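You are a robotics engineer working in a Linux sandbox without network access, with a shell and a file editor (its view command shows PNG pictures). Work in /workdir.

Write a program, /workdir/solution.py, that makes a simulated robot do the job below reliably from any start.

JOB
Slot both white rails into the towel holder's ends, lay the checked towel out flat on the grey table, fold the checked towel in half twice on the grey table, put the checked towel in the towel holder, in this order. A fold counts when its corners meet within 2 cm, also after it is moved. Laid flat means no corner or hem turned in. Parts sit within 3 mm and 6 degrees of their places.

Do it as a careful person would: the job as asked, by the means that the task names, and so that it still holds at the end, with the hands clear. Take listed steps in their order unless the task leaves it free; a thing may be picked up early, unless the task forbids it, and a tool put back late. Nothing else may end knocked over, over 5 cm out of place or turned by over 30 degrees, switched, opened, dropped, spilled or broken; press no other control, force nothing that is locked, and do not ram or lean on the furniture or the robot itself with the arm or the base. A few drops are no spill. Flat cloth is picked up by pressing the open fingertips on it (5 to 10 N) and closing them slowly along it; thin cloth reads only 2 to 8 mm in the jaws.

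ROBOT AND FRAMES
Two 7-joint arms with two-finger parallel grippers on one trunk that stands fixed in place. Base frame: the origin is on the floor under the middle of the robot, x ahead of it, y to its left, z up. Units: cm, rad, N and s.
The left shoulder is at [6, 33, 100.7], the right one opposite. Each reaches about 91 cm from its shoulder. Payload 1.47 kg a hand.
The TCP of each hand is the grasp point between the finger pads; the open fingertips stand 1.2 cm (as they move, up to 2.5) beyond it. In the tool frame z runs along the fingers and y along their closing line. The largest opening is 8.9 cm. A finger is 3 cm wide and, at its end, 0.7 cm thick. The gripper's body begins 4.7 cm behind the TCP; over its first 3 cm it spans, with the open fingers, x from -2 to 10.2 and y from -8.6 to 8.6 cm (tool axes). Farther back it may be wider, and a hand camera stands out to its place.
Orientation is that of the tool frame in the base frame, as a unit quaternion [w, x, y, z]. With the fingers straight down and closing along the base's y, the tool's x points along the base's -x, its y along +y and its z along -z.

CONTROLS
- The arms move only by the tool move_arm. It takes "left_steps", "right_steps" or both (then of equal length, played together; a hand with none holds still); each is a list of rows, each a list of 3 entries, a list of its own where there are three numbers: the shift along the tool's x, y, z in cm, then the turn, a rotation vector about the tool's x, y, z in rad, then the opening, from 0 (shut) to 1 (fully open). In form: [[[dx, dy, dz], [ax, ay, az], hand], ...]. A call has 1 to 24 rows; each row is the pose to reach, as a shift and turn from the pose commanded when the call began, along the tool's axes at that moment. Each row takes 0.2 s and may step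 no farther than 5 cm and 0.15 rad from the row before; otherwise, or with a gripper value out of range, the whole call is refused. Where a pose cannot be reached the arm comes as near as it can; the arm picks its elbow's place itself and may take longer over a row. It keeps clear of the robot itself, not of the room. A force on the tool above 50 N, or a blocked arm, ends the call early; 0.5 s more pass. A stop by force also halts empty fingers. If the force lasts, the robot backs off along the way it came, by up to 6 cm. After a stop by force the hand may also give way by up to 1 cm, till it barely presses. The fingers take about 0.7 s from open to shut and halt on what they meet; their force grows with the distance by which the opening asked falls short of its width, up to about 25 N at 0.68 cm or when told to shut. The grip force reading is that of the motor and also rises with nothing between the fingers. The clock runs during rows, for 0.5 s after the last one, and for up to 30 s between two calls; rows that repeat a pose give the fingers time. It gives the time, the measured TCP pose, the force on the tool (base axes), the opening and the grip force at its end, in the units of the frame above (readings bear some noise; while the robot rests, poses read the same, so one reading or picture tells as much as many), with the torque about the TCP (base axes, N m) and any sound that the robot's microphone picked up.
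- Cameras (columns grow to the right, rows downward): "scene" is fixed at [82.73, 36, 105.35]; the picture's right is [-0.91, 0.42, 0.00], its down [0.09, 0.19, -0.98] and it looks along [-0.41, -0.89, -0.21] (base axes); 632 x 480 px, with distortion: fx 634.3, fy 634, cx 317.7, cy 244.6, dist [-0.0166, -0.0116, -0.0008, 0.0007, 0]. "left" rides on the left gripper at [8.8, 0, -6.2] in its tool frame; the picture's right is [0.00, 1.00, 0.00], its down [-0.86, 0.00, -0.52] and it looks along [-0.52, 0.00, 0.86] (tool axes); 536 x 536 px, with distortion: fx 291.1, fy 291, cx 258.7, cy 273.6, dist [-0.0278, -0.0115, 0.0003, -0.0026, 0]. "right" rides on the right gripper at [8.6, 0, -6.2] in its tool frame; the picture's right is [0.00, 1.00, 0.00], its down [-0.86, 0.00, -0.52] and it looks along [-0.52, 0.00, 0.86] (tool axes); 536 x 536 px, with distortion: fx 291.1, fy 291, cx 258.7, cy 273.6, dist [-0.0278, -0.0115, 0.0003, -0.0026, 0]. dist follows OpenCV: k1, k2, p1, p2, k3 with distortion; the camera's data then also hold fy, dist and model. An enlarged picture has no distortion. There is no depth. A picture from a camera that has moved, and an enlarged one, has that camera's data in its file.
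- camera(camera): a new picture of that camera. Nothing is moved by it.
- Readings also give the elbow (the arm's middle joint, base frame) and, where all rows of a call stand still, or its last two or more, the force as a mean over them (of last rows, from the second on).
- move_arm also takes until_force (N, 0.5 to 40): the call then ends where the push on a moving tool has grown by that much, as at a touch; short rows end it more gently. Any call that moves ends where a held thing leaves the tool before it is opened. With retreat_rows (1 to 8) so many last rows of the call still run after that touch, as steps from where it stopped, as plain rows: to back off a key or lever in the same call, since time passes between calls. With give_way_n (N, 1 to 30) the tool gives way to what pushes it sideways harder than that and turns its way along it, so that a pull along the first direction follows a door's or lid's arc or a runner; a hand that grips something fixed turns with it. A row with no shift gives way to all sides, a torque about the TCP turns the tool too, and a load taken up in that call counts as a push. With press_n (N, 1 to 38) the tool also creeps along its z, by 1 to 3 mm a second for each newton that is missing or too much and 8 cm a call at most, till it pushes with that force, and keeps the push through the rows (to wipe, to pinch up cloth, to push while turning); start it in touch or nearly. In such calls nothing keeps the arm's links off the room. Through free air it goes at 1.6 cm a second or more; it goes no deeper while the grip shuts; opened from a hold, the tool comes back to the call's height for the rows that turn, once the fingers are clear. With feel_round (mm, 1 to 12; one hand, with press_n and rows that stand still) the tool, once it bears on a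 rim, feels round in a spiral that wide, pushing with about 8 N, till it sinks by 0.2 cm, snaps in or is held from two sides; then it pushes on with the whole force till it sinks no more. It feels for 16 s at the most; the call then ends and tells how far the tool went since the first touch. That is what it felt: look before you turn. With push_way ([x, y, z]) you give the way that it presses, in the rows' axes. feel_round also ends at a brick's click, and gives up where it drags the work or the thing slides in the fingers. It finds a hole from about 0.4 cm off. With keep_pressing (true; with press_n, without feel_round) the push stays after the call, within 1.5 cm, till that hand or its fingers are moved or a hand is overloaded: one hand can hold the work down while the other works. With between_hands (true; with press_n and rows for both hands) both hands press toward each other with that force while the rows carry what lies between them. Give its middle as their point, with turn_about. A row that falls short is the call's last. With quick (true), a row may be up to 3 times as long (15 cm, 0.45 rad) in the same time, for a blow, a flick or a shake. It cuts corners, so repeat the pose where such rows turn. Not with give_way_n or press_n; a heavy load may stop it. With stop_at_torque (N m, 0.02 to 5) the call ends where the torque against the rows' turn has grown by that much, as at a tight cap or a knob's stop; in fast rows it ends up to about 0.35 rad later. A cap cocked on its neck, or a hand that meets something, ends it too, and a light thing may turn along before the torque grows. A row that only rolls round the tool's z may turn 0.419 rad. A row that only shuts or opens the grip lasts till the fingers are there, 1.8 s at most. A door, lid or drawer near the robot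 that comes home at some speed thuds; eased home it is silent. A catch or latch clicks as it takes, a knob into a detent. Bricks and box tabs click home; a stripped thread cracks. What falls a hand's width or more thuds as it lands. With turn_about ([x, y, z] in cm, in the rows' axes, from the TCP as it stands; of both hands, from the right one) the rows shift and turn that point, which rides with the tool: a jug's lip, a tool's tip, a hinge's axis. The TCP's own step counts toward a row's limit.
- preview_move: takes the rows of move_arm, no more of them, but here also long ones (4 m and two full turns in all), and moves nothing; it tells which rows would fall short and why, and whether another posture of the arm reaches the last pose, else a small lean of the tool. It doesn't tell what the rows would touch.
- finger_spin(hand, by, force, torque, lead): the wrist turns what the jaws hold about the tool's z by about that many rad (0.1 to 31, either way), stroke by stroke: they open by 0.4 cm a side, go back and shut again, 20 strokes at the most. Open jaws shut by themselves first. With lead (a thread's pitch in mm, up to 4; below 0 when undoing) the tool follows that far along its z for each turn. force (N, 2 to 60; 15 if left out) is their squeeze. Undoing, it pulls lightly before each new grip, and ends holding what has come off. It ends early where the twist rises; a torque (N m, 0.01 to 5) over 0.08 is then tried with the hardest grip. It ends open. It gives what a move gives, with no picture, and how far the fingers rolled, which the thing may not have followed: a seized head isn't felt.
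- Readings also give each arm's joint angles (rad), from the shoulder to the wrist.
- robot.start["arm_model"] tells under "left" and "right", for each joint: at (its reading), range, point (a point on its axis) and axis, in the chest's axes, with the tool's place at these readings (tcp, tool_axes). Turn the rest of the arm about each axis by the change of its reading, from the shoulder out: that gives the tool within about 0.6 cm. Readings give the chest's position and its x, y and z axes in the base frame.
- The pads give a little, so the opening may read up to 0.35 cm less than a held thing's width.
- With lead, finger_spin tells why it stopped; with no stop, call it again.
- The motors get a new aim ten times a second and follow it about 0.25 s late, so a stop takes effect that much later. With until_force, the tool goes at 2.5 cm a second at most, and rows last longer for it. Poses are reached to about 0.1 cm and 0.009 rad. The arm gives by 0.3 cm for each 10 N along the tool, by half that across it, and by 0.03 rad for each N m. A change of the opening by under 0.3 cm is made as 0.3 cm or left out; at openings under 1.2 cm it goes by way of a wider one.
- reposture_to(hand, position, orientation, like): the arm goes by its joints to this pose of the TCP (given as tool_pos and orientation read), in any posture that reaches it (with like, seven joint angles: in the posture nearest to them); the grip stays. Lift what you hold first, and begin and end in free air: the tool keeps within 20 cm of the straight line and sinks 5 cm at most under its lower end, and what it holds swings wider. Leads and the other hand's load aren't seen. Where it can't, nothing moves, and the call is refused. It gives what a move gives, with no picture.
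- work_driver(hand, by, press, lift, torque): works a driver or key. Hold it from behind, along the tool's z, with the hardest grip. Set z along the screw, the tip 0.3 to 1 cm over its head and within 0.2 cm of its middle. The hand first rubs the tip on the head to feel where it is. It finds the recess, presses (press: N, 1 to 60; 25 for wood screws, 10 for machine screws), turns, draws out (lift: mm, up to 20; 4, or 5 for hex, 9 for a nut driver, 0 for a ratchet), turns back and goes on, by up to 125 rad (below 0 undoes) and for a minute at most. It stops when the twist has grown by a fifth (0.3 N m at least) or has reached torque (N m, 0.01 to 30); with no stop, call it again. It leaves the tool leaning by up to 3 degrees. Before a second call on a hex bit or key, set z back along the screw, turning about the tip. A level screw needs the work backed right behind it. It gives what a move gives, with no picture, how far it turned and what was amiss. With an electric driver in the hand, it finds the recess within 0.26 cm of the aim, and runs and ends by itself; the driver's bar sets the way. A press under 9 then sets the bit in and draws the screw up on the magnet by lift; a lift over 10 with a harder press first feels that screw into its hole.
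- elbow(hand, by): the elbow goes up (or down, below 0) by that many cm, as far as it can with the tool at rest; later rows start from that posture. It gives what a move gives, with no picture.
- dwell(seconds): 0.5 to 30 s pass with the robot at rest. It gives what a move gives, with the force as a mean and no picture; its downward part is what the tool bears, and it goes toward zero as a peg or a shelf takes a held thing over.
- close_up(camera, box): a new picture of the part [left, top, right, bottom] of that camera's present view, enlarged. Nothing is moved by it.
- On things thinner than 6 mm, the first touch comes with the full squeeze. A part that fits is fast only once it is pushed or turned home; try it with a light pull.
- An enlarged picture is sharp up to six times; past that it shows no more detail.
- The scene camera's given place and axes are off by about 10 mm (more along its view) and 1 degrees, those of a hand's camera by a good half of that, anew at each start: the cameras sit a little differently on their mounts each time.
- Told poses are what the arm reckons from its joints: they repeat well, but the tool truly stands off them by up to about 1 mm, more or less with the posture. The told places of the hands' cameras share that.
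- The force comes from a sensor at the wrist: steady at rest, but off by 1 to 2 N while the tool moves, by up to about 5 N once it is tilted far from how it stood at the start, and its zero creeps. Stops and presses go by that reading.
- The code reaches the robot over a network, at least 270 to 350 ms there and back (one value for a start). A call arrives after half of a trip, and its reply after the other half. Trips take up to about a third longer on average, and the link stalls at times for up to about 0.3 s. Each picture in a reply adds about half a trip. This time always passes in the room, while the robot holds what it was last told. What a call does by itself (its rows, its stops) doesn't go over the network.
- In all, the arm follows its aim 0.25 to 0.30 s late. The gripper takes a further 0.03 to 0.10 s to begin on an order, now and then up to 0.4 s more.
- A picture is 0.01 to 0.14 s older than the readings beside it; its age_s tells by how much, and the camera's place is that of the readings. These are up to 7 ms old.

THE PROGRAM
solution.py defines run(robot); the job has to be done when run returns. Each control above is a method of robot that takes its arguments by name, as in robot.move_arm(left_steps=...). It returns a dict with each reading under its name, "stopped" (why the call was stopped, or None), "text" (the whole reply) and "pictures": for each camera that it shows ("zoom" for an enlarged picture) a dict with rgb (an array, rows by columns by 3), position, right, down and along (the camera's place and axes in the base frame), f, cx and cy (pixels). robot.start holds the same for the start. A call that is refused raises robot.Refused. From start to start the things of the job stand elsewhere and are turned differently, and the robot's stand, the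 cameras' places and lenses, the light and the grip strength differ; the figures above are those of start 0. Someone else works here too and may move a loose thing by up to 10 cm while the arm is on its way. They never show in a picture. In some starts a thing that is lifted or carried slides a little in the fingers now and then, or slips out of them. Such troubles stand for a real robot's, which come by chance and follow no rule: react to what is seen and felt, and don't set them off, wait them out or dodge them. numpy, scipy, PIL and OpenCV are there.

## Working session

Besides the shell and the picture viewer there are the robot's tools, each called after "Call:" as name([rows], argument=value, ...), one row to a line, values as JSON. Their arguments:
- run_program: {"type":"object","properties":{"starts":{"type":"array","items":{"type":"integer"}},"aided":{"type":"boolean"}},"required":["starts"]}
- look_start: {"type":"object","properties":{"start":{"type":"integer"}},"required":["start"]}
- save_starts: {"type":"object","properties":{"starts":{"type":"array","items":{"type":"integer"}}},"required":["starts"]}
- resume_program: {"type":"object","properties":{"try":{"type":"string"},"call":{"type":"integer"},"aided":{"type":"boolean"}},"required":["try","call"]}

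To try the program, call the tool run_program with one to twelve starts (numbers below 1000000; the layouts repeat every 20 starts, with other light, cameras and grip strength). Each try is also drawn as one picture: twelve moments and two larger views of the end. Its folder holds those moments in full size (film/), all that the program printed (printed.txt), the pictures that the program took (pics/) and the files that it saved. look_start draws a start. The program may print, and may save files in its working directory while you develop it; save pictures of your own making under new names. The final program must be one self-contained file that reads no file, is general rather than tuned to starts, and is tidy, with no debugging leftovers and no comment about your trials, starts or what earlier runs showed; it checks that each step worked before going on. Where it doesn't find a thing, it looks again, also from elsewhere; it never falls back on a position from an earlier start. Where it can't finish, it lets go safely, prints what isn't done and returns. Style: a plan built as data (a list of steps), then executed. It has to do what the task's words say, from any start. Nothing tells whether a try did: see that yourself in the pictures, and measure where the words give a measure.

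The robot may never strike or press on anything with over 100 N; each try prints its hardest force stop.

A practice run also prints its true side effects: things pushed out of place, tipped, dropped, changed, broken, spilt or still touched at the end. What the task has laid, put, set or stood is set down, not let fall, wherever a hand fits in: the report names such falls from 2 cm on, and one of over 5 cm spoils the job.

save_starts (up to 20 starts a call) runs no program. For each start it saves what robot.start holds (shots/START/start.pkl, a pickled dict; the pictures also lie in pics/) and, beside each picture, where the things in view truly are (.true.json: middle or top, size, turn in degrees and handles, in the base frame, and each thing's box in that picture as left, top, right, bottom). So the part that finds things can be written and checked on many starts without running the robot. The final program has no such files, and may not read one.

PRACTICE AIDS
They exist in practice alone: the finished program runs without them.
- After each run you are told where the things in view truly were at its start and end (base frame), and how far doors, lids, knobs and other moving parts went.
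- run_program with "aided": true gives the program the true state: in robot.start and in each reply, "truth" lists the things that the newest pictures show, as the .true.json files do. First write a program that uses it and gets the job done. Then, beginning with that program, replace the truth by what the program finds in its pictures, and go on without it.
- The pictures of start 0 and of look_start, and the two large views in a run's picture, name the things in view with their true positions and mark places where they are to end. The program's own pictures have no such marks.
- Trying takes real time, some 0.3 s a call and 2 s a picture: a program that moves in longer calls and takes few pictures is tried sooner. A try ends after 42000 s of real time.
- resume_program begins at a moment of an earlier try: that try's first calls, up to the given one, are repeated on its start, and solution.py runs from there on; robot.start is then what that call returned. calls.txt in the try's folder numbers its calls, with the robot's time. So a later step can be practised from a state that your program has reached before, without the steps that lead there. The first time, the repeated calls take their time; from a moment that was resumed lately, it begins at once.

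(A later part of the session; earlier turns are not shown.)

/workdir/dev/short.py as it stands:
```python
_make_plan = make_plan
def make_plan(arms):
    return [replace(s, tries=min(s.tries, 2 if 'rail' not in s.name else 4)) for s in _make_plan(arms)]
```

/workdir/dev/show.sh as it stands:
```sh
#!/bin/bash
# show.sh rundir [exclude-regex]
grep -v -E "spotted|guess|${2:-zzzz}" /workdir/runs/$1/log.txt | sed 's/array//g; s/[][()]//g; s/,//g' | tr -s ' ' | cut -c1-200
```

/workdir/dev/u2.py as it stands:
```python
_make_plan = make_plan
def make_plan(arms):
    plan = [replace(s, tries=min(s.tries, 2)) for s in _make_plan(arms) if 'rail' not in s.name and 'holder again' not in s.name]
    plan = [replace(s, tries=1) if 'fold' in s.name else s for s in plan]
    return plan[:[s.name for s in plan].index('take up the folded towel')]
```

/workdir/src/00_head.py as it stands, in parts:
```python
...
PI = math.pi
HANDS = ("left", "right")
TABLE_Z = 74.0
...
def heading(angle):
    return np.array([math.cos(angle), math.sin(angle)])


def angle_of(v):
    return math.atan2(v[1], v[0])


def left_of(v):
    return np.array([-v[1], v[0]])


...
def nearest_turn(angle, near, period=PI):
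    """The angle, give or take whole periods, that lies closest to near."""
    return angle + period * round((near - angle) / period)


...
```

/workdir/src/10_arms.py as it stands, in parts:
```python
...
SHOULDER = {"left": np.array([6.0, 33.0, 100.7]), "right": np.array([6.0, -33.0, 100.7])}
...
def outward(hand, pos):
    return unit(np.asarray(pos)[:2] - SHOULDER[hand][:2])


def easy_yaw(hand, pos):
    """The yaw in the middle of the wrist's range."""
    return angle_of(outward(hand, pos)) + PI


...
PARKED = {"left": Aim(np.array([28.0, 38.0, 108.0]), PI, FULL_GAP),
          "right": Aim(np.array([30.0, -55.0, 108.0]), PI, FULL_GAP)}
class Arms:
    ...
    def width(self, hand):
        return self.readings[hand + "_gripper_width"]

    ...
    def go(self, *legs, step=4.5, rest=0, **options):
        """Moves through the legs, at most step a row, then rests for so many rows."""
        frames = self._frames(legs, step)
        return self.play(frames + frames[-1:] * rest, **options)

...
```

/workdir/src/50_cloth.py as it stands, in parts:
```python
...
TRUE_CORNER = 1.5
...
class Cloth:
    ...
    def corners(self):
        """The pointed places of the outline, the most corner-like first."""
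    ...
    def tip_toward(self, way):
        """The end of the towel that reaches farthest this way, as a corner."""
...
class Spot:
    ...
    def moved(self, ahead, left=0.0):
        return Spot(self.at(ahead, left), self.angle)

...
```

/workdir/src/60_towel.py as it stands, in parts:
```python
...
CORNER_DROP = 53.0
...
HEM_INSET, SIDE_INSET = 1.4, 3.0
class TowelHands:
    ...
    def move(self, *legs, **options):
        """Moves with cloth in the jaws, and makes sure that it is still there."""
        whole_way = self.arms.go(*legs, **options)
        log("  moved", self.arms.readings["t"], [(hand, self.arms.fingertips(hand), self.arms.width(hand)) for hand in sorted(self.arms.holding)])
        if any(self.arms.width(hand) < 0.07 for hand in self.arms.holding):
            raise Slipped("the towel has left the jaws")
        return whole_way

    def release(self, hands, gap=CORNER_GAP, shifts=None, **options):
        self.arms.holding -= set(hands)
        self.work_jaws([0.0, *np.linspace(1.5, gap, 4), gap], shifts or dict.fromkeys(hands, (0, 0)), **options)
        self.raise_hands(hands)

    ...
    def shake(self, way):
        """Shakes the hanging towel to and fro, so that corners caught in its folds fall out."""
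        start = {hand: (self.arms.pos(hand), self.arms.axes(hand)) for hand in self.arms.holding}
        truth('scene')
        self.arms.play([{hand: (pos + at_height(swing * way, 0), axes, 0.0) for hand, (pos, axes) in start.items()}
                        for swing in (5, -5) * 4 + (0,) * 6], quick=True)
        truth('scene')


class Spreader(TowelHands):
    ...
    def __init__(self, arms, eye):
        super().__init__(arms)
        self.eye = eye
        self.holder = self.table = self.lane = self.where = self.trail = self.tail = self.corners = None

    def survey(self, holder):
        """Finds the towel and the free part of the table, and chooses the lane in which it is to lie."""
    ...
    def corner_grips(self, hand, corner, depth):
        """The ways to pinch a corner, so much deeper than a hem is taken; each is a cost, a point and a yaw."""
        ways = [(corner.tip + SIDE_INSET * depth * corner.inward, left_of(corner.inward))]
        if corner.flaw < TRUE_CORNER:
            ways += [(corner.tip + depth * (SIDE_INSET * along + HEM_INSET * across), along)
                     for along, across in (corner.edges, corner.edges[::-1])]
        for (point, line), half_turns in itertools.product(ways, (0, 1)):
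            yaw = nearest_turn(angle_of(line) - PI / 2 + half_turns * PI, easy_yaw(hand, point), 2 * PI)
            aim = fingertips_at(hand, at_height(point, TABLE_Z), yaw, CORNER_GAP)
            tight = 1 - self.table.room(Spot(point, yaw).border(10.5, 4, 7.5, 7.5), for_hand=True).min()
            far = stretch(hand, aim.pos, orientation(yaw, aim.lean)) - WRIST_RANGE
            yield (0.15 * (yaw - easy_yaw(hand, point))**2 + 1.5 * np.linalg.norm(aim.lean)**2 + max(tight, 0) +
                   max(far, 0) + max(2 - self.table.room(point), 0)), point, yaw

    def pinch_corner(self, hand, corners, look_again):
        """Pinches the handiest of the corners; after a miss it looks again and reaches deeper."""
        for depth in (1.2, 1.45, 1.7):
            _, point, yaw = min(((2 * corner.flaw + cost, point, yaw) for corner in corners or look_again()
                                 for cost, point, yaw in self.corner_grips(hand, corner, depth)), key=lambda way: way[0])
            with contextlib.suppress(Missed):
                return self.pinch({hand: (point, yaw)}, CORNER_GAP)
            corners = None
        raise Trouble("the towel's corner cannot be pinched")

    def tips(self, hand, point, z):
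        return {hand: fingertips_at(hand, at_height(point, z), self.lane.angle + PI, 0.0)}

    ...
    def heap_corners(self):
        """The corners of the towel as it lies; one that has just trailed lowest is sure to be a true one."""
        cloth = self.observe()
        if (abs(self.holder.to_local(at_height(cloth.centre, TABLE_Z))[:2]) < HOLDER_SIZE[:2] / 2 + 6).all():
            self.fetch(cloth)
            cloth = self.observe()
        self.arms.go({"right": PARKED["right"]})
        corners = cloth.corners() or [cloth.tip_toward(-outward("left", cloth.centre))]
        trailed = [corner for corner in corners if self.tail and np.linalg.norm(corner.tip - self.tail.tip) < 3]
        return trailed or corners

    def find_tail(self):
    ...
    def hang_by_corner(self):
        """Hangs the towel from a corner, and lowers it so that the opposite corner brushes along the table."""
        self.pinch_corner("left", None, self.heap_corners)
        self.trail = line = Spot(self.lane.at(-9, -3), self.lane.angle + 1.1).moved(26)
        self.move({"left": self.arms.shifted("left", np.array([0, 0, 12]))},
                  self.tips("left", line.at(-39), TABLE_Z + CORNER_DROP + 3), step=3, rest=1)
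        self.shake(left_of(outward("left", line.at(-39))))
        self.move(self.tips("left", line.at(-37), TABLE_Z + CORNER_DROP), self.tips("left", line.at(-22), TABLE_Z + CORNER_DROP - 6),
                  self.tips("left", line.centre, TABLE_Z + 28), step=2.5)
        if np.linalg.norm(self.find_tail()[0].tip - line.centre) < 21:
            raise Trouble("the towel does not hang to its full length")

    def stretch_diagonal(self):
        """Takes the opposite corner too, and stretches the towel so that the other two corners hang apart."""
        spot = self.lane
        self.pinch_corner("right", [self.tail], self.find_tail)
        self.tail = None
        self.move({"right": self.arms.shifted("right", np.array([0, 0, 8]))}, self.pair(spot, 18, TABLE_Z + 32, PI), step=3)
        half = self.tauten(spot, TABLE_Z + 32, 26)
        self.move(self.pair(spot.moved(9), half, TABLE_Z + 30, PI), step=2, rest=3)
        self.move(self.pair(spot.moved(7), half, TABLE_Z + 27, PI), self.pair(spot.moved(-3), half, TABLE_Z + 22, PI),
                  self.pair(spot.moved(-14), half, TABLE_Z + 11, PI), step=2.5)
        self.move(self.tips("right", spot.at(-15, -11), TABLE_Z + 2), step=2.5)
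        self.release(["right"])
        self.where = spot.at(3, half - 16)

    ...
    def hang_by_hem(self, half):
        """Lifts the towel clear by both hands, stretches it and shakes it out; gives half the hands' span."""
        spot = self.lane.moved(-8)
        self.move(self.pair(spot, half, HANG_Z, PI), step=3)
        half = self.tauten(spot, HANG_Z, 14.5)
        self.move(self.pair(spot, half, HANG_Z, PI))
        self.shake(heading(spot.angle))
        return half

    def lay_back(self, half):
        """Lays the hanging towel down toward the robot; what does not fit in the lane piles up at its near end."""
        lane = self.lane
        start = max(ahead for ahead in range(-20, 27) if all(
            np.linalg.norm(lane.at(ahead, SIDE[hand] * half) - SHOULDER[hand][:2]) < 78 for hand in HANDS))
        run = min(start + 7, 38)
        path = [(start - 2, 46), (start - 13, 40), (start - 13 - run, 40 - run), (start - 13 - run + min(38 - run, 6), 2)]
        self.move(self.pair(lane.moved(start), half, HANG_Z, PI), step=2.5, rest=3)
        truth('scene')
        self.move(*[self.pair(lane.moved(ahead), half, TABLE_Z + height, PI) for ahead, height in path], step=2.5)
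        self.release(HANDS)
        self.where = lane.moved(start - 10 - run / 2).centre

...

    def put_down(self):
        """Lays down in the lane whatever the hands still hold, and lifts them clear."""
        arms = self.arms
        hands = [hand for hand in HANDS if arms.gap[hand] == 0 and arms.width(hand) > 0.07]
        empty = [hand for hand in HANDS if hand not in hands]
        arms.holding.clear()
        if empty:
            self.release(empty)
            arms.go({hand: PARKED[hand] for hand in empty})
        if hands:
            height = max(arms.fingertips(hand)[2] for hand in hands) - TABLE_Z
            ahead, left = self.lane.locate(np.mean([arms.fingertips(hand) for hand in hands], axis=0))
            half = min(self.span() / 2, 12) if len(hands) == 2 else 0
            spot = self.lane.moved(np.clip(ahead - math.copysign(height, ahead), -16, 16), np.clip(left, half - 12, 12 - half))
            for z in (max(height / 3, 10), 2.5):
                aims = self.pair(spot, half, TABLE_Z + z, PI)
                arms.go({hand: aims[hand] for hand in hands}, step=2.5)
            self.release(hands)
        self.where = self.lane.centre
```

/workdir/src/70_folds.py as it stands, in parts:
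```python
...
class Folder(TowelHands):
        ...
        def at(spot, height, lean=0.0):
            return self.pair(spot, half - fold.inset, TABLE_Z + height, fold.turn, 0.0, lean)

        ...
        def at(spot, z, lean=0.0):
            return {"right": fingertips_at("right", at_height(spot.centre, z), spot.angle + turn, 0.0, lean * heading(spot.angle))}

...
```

View /workdir/tmp/m.png

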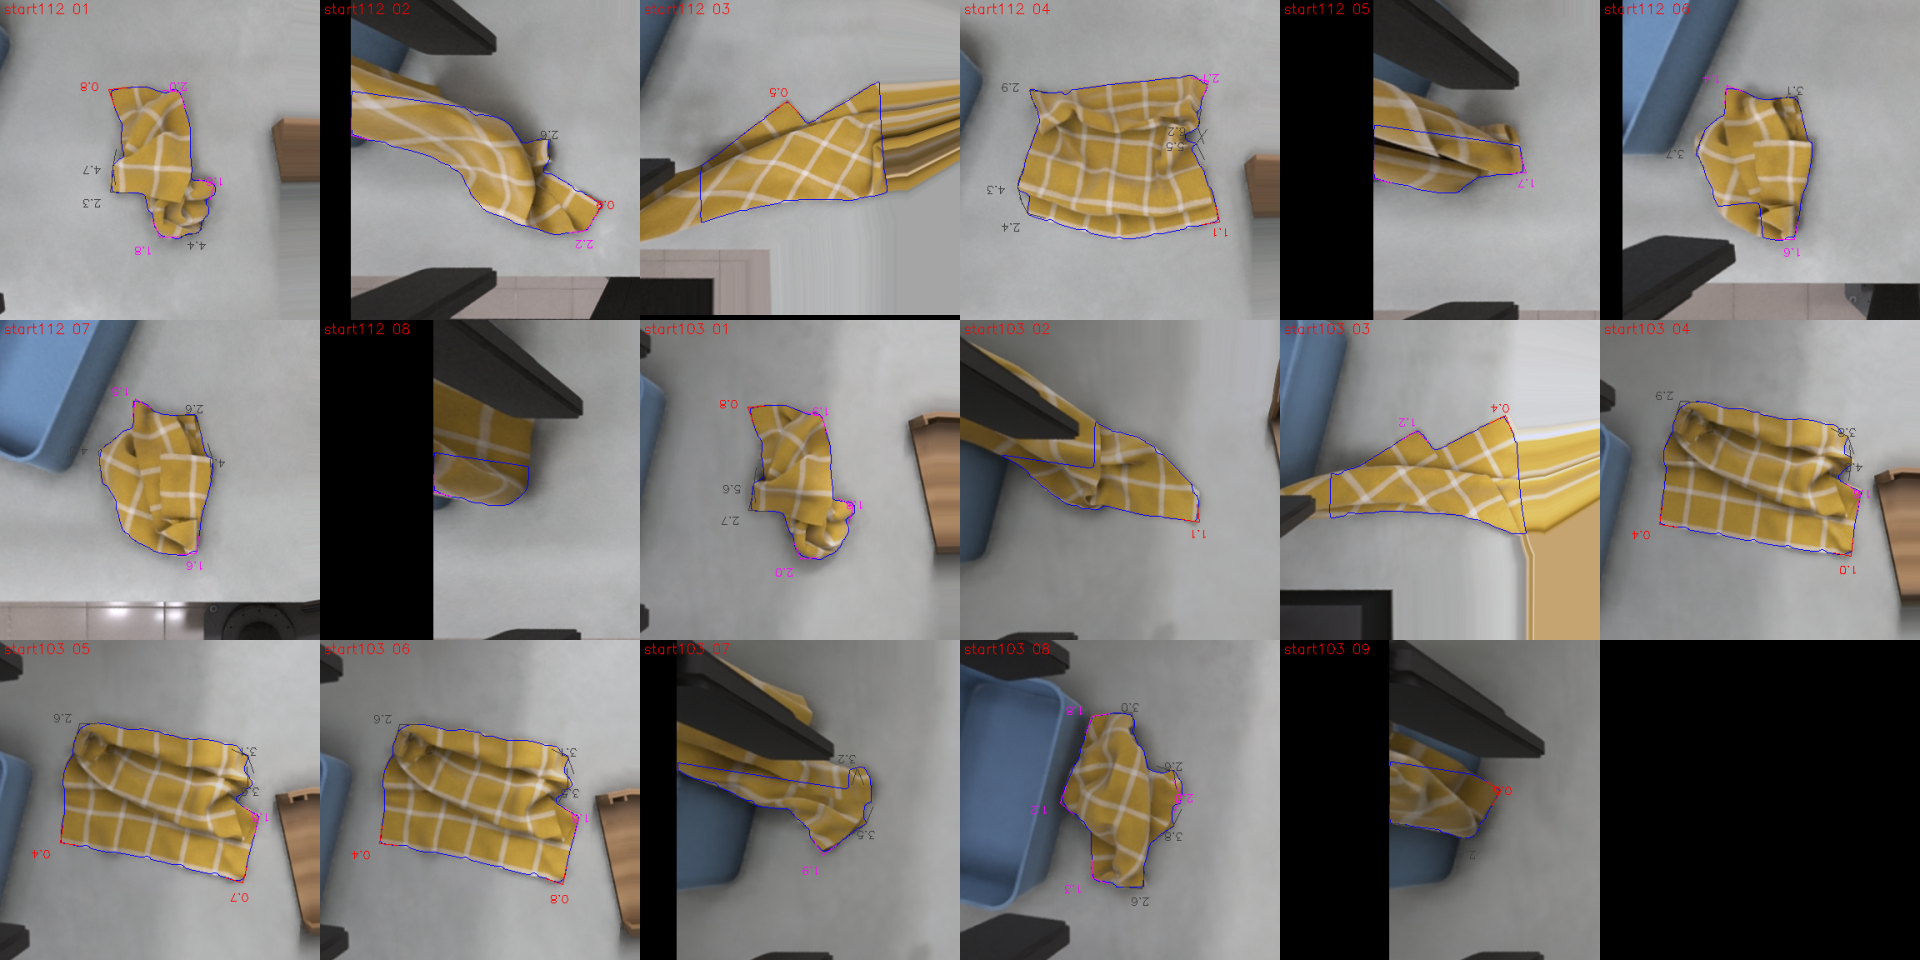

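```bash
cd /workdir
for s in 107 108; do bash dev/show.sh 037_start$s | grep -E "^held|TROUBLE" | head -5; done
python3 - <<'E'
p='src/60_towel.py'; s=open(p).read()
s=s.replace('''        ways = [(corner.tip + SIDE_INSET * depth * corner.inward, left_of(corner.inward))]
        if corner.flaw < TRUE_CORNER:
            ways += [(corner.tip + depth * (SIDE_INSET * along + HEM_INSET * across), along)
                     for along, across in (corner.edges, corner.edges[::-1])]
        for (point, line), half_turns in itertools.product(ways, (0, 1)):
            yaw = nearest_turn(angle_of(line) - PI / 2 + half_turns * PI, easy_yaw(hand, point), 2 * PI)
''','''        for (along, across), half_turns in itertools.product((corner.edges, corner.edges[::-1]), (0, 1)):
            point = corner.tip + depth * (SIDE_INSET * along + HEM_INSET * across)
            yaw = nearest_turn(angle_of(along) - PI / 2 + half_turns * PI, easy_yaw(hand, point), 2 * PI)
''')
s=s.replace('''        """The ways to pinch a corner, so much deeper than a hem is taken; each is a cost, a point and a yaw."""''','''        """The ways to pinch a corner, each a cost, a point and a yaw. The jaws close along an edge, as the weave runs."""''')
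s=s.replace("for depth in (1.2, 1.45, 1.7):","for depth in (1.1, 1.4, 1.7):")
s=s.replace("for swing in (5, -5) * 4 + (0,) * 6], quick=True)","for swing in (10, 0) * 4 + (0,) * 6], quick=True)")
s=s.replace('''"""Shakes the hanging towel to and fro, so that corners caught in its folds fall out."""''','''"""Shakes the hanging towel this way and back, so that corners caught in its folds fall out."""''')
s=s.replace('self.shake(left_of(outward("left", line.at(-39))))','self.shake(-outward("left", line.at(-39)))')
s=s.replace("self.shake(heading(spot.angle))","self.shake(-heading(spot.angle))")
s=s.replace('''        corners = cloth.corners() or [cloth.tip_toward(-outward("left", cloth.centre))]
        trailed = [corner for corner in corners if self.tail and np.linalg.norm(corner.tip - self.tail.tip) < 3]
        return trailed or corners
''','''        tail = [cloth.tip_toward(-heading(self.lane.angle))]
        return tail if self.strung_out else cloth.corners() or tail
''')
s=s.replace('''"""The corners of the towel as it lies; one that has just trailed lowest is sure to be a true one."""''','''"""The corners of the towel as it lies. If it has been strung out, the end that hung lowest is a true one."""''')
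s=s.replace('''        self.pinch_corner("left", None, self.heap_corners)
''','''        self.pinch_corner("left", None, self.heap_corners)
        self.strung_out = False
''')
s=s.replace('''self.tail = self.corners = None
''','''self.tail = self.corners = None
        self.strung_out = False
''')
s=s.replace('''        spot = self.lane
        self.pinch_corner("right", [self.tail], self.find_tail)
        self.tail = None
''','''        spot = self.lane.moved(-6)
        self.pinch_corner("right", [self.tail], self.find_tail)
''')
s=s.replace('''        run = min(start + 7, 38)
        path = [(start - 2, 46), (start - 13, 40), (start - 13 - run, 40 - run), (start - 13 - run + min(38 - run, 6), 2)]
''','''        run = min(start + 5, 36.5)
        path = [(start - 1, 46.5), (start - 15, 38.5), (start - 15 - run, 38.5 - run), (start - 15 - run + min(36.5 - run, 6), 2)]
''')
s=s.replace("self.where = lane.moved(start - 10 - run / 2).centre","self.where = lane.at(start - 12 - run / 2)")
a=s.index("    def put_down")
s=s[:a]+'''    def put_down(self):
        """Frees the hands. If one still holds the towel, it strings it out along the lane, away from the robot."""
        arms = self.arms
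        keepers = [hand for hand in HANDS if hand in arms.holding and arms.width(hand) > 0.07][:1]
        arms.holding = set(keepers)
        others = [hand for hand in HANDS if hand not in keepers]
        self.release(others)
        arms.go({hand: PARKED[hand] for hand in others})
        self.where = self.lane.centre
        for hand in keepers:
            reach = max(ahead for ahead in range(-20, 21) if np.linalg.norm(self.lane.at(ahead) - SHOULDER[hand][:2]) < 82)
            with contextlib.suppress(Slipped):
                self.move(self.tips(hand, self.lane.at(-29), TABLE_Z + CORNER_DROP + 3), step=3, rest=3)
                self.move(self.tips(hand, self.lane.at(-19), TABLE_Z + 46), self.tips(hand, self.lane.at(reach), TABLE_Z + 2.5), step=2.5)
                self.strung_out = True
            self.release([hand])


'''
open(p,'w').write(s)
E
sed -i "s/'tail', /'tail', 'strung_out', /" dev/log.py; bash dev/build.sh dev/u2.py; python3 dev/undef.py; sed -n '/def fetch/,/def heap/p' src/60_towel.py
```

```text
held 0.98 1.0 0.09 0.06 0.06 -0. -0.04 -0. 0.08 0.02 0.09
held 0.96 0.93 0.12 0.08 0.04 -0. 0.21 0. -0.03 -0.05 -0.04
TROUBLE Trouble'no hem of the towel lies open'
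TROUBLE Trouble'no hem of the towel lies open'
held 0.9 0.98 -0.2 -0.02 0.01 -0. 0.14 0. 0.07 -0.03 0.06
held 0.88 1.0 -0.21 -0.05 0.08 -0. 0.05 0. 0.01 -0.05 0.24
TROUBLE Trouble'the towel does not hang to its full length'
TROUBLE Slipped'stopped in row 13 right hand: the held thing left the tool; the commanded pose is now the measured one'
TROUBLE Trouble'no hem of the towel lies open'
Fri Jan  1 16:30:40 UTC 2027
undefined set()
unused {'restore', 'can_go'}
unknown attrs set()
    def fetch(self, cloth):
        """Brings a towel that has fallen in or by the holder back to the lane."""
        arms = self.arms
        points, depth = cloth.chart.points[cloth.mask], ndimage.distance_transform_edt(cloth.mask)[cloth.mask]
        to_rim = abs((abs(self.holder.to_local(at_height(points, TABLE_Z))[:, :2]) - HOLDER_SIZE[:2] / 2).max(1))
        point = points[np.argmax(np.minimum(depth * cloth.chart.cell, 4) + np.minimum(to_rim, 8))]
        self.pinch({"right": (point, closing_yaw("right", point, heading(self.holder.angle)))}, 6.0, until_force=5)
        self.move({"right": arms.shifted("right", np.array([0, 0, 45]))}, self.tips("right", self.lane.at(12, -5), TABLE_Z + 45), step=3)
        self.put_down()

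    def heap_corners(self):
```

```bash
cd /workdir && ls src dev && wc -l src/*.py solution.py
```

```text
dev:
base.py
build.sh
cal4.py
e1.py
e10.py
e11.py
e12.py
e2.py
e3.py
e4.py
e5.py
e6.py
e7.py
e8.py
e9.py
f1.py
g1.py
kit.py
last.sh
lay.py
log.py
mont.py
r1.py
s1.py
short.py
show.sh
t1.py
t10.py
t11.py
t12.py
t13.py
t2.py
t3.py
t4.py
t5.py
t6.py
t7.py
t8.py
t9.py
tools.py
u1.py
u2.py
undef.py
var.py

src:
00_head.py
10_arms.py
20_view.py
30_holder.py
40_rails.py
50_cloth.py
60_towel.py
70_folds.py
90_plan.py
    71 src/00_head.py
   212 src/10_arms.py
   141 src/20_view.py
   287 src/30_holder.py
   285 src/40_rails.py
   210 src/50_cloth.py
   311 src/60_towel.py
   140 src/70_folds.py
    85 src/90_plan.py
  1784 solution.py
  3526 total
```

```bash
cd /workdir && cat src/00_head.py src/10_arms.py src/20_view.py
```

```text
"""Slot two rails into a towel holder, spread a towel, fold it twice and lay it in the holder.

Lengths are in cm, angles in rad, forces in N; places are in the robot's base frame.
"""
import collections
import contextlib
import itertools
import math
from dataclasses import dataclass, replace
from functools import partial
from typing import Callable

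import cv2
import numpy as np
from scipy import ndimage, optimize
from scipy.spatial.transform import Rotation

PI = math.pi
HANDS = ("left", "right")
TABLE_Z = 74.0


class Trouble(Exception):
    """A step did not go as planned."""


class Slipped(Trouble):
    """A hand has lost what it held."""


class Missed(Trouble):
    """The jaws have shut without what they were to take."""


class OutOfReach(Trouble):
    """An arm has stopped short of its pose."""


def unit(v):
    v = np.asarray(v, float)
    return v / np.linalg.norm(v)


def heading(angle):
    return np.array([math.cos(angle), math.sin(angle)])


def angle_of(v):
    return math.atan2(v[1], v[0])


def left_of(v):
    return np.array([-v[1], v[0]])


def at_height(xy, z):
    xy = np.asarray(xy, float)[..., :2]
    return np.concatenate([xy, np.full(xy.shape[:-1] + (1,), float(z))], axis=-1)


def nearest_turn(angle, near, period=PI):
    """The angle, give or take whole periods, that lies closest to near."""
    return angle + period * round((near - angle) / period)


def rectangle(centre, angle, length, width):
    along = heading(angle)
    signs = np.array([[1, 1], [-1, 1], [-1, -1], [1, -1]]) / 2
    return np.asarray(centre)[:2] + signs[:, :1] * length * along + signs[:, 1:] * width * left_of(along)


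# ---------------------------------------------------------------- arms

SHOULDER = {"left": np.array([6.0, 33.0, 100.7]), "right": np.array([6.0, -33.0, 100.7])}
WRIST_BACK, WRIST_ASIDE, WRIST_RANGE = 24.68, 7.6, 63.8
FULL_GAP, FINGER_WIDTH = 8.89, 3.0
ROWS_PER_CALL = 24
ROW_TURN = 0.135


def orientation(yaw, lean=(0.0, 0.0)):
    """Tool axes with the fingers down, turned by yaw and then leant toward the given (x, y).

    At yaw 0 the jaws close along y and the camera is on the robot's side.
    """
    tip = Rotation.from_rotvec([lean[1], -lean[0], 0.0])
    return (tip * Rotation.from_euler("z", yaw)).as_matrix() @ np.diag([-1.0, 1.0, -1.0])


def outward(hand, pos):
    return unit(np.asarray(pos)[:2] - SHOULDER[hand][:2])


def easy_yaw(hand, pos):
    """The yaw in the middle of the wrist's range."""
    return angle_of(outward(hand, pos)) + PI


def closing_yaw(hand, pos, line):
    """The easier of the two yaws that close the jaws along this line."""
    return nearest_turn(angle_of(line) - PI / 2, easy_yaw(hand, pos))


def stretch(hand, pos, axes):
    """How far the wrist is from the shoulder in this pose."""
    span = np.asarray(pos) - WRIST_BACK * axes[:, 2] - SHOULDER[hand]
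    along = span @ axes[:, 2]
    return math.hypot(along, math.sqrt(max(span @ span - along**2, 0.0)) - WRIST_ASIDE)


def lean_to_reach(hand, pos, lean=(0.0, 0.0), way=None, limit=WRIST_RANGE):
    """The given lean, with as little added along way (default: outward) as brings pos into reach."""
    out = outward(hand, pos)
    way = out if way is None else unit(way) * math.copysign(1.0, np.dot(way, out))
    lean = np.asarray(lean, float)
    amounts = np.arange(0.0, 1.8, 0.01)
    spans = []
    for amount in amounts:
        spans.append(stretch(hand, pos, orientation(0.0, lean + amount * way)))
        if spans[-1] <= limit:
            break
    return lean + amounts[int(np.argmin(spans))] * way


def tip_length(gap):
    """How far the fingertips stand beyond the TCP at this opening."""
    return 2.5 - 0.0155 * gap**2


@dataclass
class Aim:
    """Where a hand is to go. A yaw or gap of None stays as it is."""
    pos: np.ndarray
    yaw: float = None
    gap: float = None
    lean: tuple = (0.0, 0.0)

    @classmethod
    def of(cls, pos, axes):
        fingers = axes[:, 2]
        sideways = np.linalg.norm(fingers[:2])
        lean = fingers[:2] * math.atan2(sideways, -fingers[2]) / max(sideways, 1e-9)
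        turn = orientation(0.0, lean).T @ axes
        return cls(pos, -math.atan2(turn[1, 0], turn[0, 0]), None, lean)


def fingertips_at(hand, point, yaw, gap=None, lean=(0.0, 0.0)):
    """The pose that has the fingertips over this point, with their lowest edge at its height.

    Near the table the hand leans for reach across its closing line, so that both fingers stay level.
    """
    pos, length = np.asarray(point, float) + [0, 0, 2.5], tip_length(gap or 0.0)
    low = point[2] < TABLE_Z + 10 and abs(heading(yaw) @ outward(hand, pos)) > 0.5
    for _ in range(3):
        full_lean = lean_to_reach(hand, pos, lean, heading(yaw) if low else None)
        axes = orientation(yaw, full_lean)
        pos = point - length * axes[:, 2] + [0, 0, FINGER_WIDTH / 2 * abs(axes[2, 0])]
    return Aim(pos, yaw, gap, full_lean)


PARKED = {"left": Aim(np.array([28.0, 38.0, 108.0]), PI, FULL_GAP),
          "right": Aim(np.array([30.0, -55.0, 108.0]), PI, FULL_GAP)}


class Arms:
    """Moves the hands along straight legs and keeps their latest readings."""

    def __init__(self, robot):
        self.robot = robot
        self.readings = dict(robot.start)
        self.gap = {hand: self.width(hand) for hand in HANDS}
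        self.holding = set()

    def call(self, control, **arguments):
        try:
            reply = getattr(self.robot, control)(**arguments)
        except self.robot.Refused as refusal:
            raise Trouble(f"{control} was refused: {refusal}") from refusal
        if control != "preview_move":
            self.readings.update(reply)
        return reply

    def pos(self, hand):
        return np.array(self.readings[hand + "_tool_pos"], float)

    def axes(self, hand):
        w, x, y, z = self.readings[hand + "_orientation"]
        return Rotation.from_quat([x, y, z, w]).as_matrix()

    def width(self, hand):
        return self.readings[hand + "_gripper_width"]

    def force(self, hand):
        return np.array(self.readings[hand + "_wrist_force"], float)

    def here(self, hand):
        """The present pose as an Aim."""
        aim = Aim.of(self.pos(hand), self.axes(hand))
        roll = self.readings[hand + "_joint angles"][6] * (1 if hand == "left" else -1)
        return replace(aim, yaw=nearest_turn(aim.yaw, easy_yaw(hand, aim.pos) + roll, 2 * PI), gap=self.gap[hand])

    def _frames(self, legs, step):
        """Poses, one for each row, that lead through the legs; a leg maps hands to Aims."""
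        last = {hand: self.here(hand) for leg in legs for hand in leg}
        frames = []
        for leg in legs:
            goal = dict(last)
            for hand, aim in leg.items():
                pos = np.asarray(aim.pos, float)
                yaw = last[hand].yaw if aim.yaw is None else aim.yaw
                goal[hand] = Aim(pos, nearest_turn(yaw, easy_yaw(hand, pos), 2 * PI),
                                 last[hand].gap if aim.gap is None else aim.gap, lean_to_reach(hand, pos, aim.lean))
            count = max(max(np.linalg.norm(goal[hand].pos - last[hand].pos) / step,
                            math.hypot(goal[hand].yaw - last[hand].yaw,
                                       np.linalg.norm(goal[hand].lean - last[hand].lean)) / ROW_TURN, 1)
                        for hand in goal)
            while True:
                part = [{hand: self._between(hand, last[hand], goal[hand], share) for hand in goal}
                        for share in np.linspace(0, 1, math.ceil(count) + 1)]
                turns = [Rotation.from_matrix(a[hand][1].T @ b[hand][1]).magnitude()
                         for a, b in zip(part, part[1:]) for hand in goal]
                if max(turns) <= ROW_TURN or count > 150:
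                    break
                count *= 1.15
            frames += part[1:]
            last = goal
        return frames

    @staticmethod
    def _between(hand, start, end, share):
        pos = start.pos + share * (end.pos - start.pos)
        lean = lean_to_reach(hand, pos, start.lean + share * (end.lean - start.lean), limit=WRIST_RANGE + 0.7)
        return pos, orientation(start.yaw + share * (end.yaw - start.yaw), lean), end.gap

    def _rows(self, frames):
        rows = {}
        for hand in frames[0]:
            pos, axes = self.pos(hand), self.axes(hand)
            rows[hand + "_steps"] = [
                [(axes.T @ (p - pos)).tolist(), Rotation.from_matrix(axes.T @ r).as_rotvec().tolist(),
                 float(np.clip(gap / FULL_GAP, 0, 1))] for p, r, gap in (frame[hand] for frame in frames)]
        return rows

    def play(self, frames, **options):
        """Runs the frames. True if they all ran, False if a touch that was asked for ended them."""
        while frames:
            part, frames = frames[:ROWS_PER_CALL], frames[ROWS_PER_CALL:]
            reply = self.call("move_arm", **self._rows(part), **options)
            self.gap.update({hand: frame[2] for hand, frame in part[-1].items()})
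            stopped = reply["stopped"]
            if stopped and "left the tool" in stopped:
                if any(f"{hand} hand" in stopped for hand in self.holding):
                    raise Slipped(stopped)
                away = [sum(np.linalg.norm(f[hand][0] - self.pos(hand)) +
                            10 * np.linalg.norm(f[hand][1] - self.axes(hand)) for hand in f) for f in part]
                frames = part[int(np.argmin(away)):] + frames
            elif stopped and "until_force" in options and "limit" not in stopped:
                return False
            elif stopped:
                raise Trouble(stopped)
            elif "out of reach" in reply["text"]:
                if any(np.linalg.norm(f[0] - self.pos(hand)) > 1.0 for hand, f in part[-1].items()):
                    raise OutOfReach(next(line for line in reply["text"].splitlines() if "out of reach" in line))
        return True

    def go(self, *legs, step=4.5, rest=0, **options):
        """Moves through the legs, at most step a row, then rests for so many rows."""
        frames = self._frames(legs, step)
        return self.play(frames + frames[-1:] * rest, **options)

    def can_go(self, *legs):
        frames = self._frames(legs, 4.5)
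        keep = np.unique(np.linspace(0, len(frames) - 1, ROWS_PER_CALL).round().astype(int))
        return "every row is in reach" in self.call("preview_move", **self._rows([frames[i] for i in keep]))

    def shifted(self, hand, shift, gap=None):
        here = self.here(hand)
        return replace(here, pos=here.pos + shift, gap=gap)

    def fingertips(self, hand):
        return self.pos(hand) + tip_length(self.width(hand)) * self.axes(hand)[:, 2]


# ---------------------------------------------------------------- pictures

LENS = np.array([8.6, 0.0, -6.4])
CLEAR_TILT = 0.27
CLEAR_WAY = np.array([-math.sin(CLEAR_TILT), 0.0, math.cos(CLEAR_TILT)])


def tone(colours):
    red, green, blue = np.moveaxis(np.log(colours + 4.0), -1, 0)
    return np.stack([red - green, green - blue, green], axis=-1)


class View:
    """A picture of a hand camera. mount (a turn and a shift in the camera's axes) corrects its stated place."""

    def __init__(self, picture, mount, hand_open=True):
        self.hand_open = hand_open
        self.rgb = np.asarray(picture["rgb"])
        self.mount = mount
        self.stated_place = np.array(picture["position"], float)
        self.stated_axes = np.array([picture["right"], picture["down"], picture["along"]], float).T
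        self.focal = np.array([picture["f"], picture.get("fy", picture["f"])], float)
        self.middle = np.array([picture["cx"], picture["cy"]], float)
        self.dist = np.array(picture.get("dist", np.zeros(5)), float)
        tones = tone(self.rgb[:int(self.middle[1]):4, ::4].astype(np.float32)).reshape(-1, 3)
        pale = tones[(tones[:, 0] < 0.13) & (abs(tones[:, 1] - 0.1) < 0.17) & (tones[:, 2] > 4.4)]
        self.table_tone = np.median(pale if len(pale) else tones, axis=0)

    def pose(self, mount=None):
        mount = self.mount if mount is None else mount
        return (self.stated_place + self.stated_axes @ mount[3:],
                self.stated_axes @ Rotation.from_rotvec(mount[:3]).as_matrix())

    def project(self, points, mount=None):
        place, axes = self.pose(mount)
        local = (points - place) @ axes
        x, y = np.moveaxis(np.clip(local[..., :2] / np.maximum(local[..., 2:], 1e-3), -1.3, 1.3), -1, 0)
        k1, k2, p1, p2, k3 = self.dist
        r2 = x * x + y * y
        scale = 1 + r2 * (k1 + r2 * (k2 + r2 * k3))
        bent = np.stack([x * scale + 2 * p1 * x * y + p2 * (r2 + 2 * x * x),
                         y * scale + p1 * (r2 + 2 * y * y) + 2 * p2 * x * y], axis=-1)
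        return bent * self.focal + self.middle

    def clear(self, pixels):
        """Which pixels lie inside the picture and beside the hand."""
        height, width = self.rgb.shape[:2]
        x, y = np.moveaxis((pixels - self.middle) / self.focal, -1, 0)
        inside = (pixels > 2).all(-1) & (pixels[..., 0] < width - 3) & (pixels[..., 1] < height - 3)
        beside = abs(x) < 0.27 if self.hand_open else (abs(x) < 0.14) | (abs(x) > 0.42)
        return inside & ((y < 0.13) | (beside & (y < 0.62)))

    def colours(self, pixels):
        pixels = pixels.astype(np.float32)
        return cv2.remap(self.rgb.astype(np.float32), pixels[..., 0], pixels[..., 1], cv2.INTER_LINEAR,
                         borderMode=cv2.BORDER_REPLICATE)

    def tones(self, points):
        """Redness, yellowness and lightness against the table at a grid of points, and which are in view."""
        pixels = self.project(points)
        return tone(self.colours(pixels)) - self.table_tone, self.clear(pixels)


class Eye:
    """The right hand's camera."""

    def __init__(self, arms):
        self.arms = arms
        self.mount = np.zeros(6)

    def snap(self):
        picture = self.arms.call("camera", camera="right")["pictures"]["right"]
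        return View(picture, self.mount, self.arms.width("right") > 8)

    @staticmethod
    def aim_at(target, distance, yaw):
        """A pose that has the target amid the clear part of the picture, as steeply as the arm can."""
        for slant in np.arange(0.0, 1.0, 0.05):
            lean = -CLEAR_TILT * heading(yaw) + slant * outward("right", target)
            axes = orientation(yaw, lean)
            pos = np.asarray(target) - axes @ (distance * CLEAR_WAY + LENS)
            if stretch("right", pos, axes) <= WRIST_RANGE:
                break
        return Aim(pos, yaw, FULL_GAP, lean)

    def look(self, target, distance, yaw=PI / 2):
        """A picture of the target, from as near to the chosen pose as the arm comes."""
        with contextlib.suppress(OutOfReach):
            self.arms.go({"right": self.aim_at(at_height(target, TABLE_Z), distance, yaw)}, rest=1)
        return self.snap()


class Chart:
    """A square grid over the table, for pictures redrawn as if from straight above. Rows run along x."""

    def __init__(self, centre, half, cell):
        self.cell = cell
        self.origin = np.asarray(centre, float)[:2] - half
        self.size = int(2 * half / cell) + 1
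        self.points = self.origin + cell * np.moveaxis(np.indices((self.size, self.size)), 0, -1)

    def draw(self, view, z=TABLE_Z):
        return view.tones(at_height(self.points, z))

    def place(self, pixels):
        """Table coordinates of OpenCV points."""
        return self.origin + self.cell * np.asarray(pixels, float)[..., ::-1]

    def pixel(self, points):
        return ((np.asarray(points, float)[..., :2] - self.origin) / self.cell)[..., ::-1]

    def disc(self, radius):
        size = 2 * max(1, round(radius / self.cell)) + 1
        return cv2.getStructuringElement(cv2.MORPH_ELLIPSE, (size, size))

    def tidy(self, mask, close, clean):
        """The mask with gaps up to one radius closed and specks up to the other removed."""
        mask = cv2.morphologyEx(mask.astype(np.uint8), cv2.MORPH_CLOSE, self.disc(close))
        return cv2.morphologyEx(mask, cv2.MORPH_OPEN, self.disc(clean)) > 0

    def grown(self, mask, radius):
        return cv2.dilate(mask.astype(np.uint8), self.disc(radius)) > 0

    def patches(self, mask, least_area):
        """The connected parts of a mask, largest first."""
        labels, count = ndimage.label(mask)
        areas = np.bincount(labels.ravel(), minlength=count + 1)[1:] * self.cell**2
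        return [labels == k + 1 for k in np.argsort(-areas) if areas[k] >= least_area]

    def box_round(self, mask):
        """Centre, direction of the long side, length and width of the least rectangle round a mask."""
        corners = cv2.boxPoints(cv2.minAreaRect(self.points[mask].astype(np.float32))).astype(float)
        short, long = sorted([corners[1] - corners[0], corners[2] - corners[1]], key=np.linalg.norm)
        return corners.mean(0), angle_of(long), np.linalg.norm(long), np.linalg.norm(short)

    def fill(self, polygon):
        mask = np.zeros((self.size, self.size), np.uint8)
        cv2.fillPoly(mask, [np.int32(np.round(self.pixel(polygon) * 16))], 1, shift=4)
        return mask > 0
```

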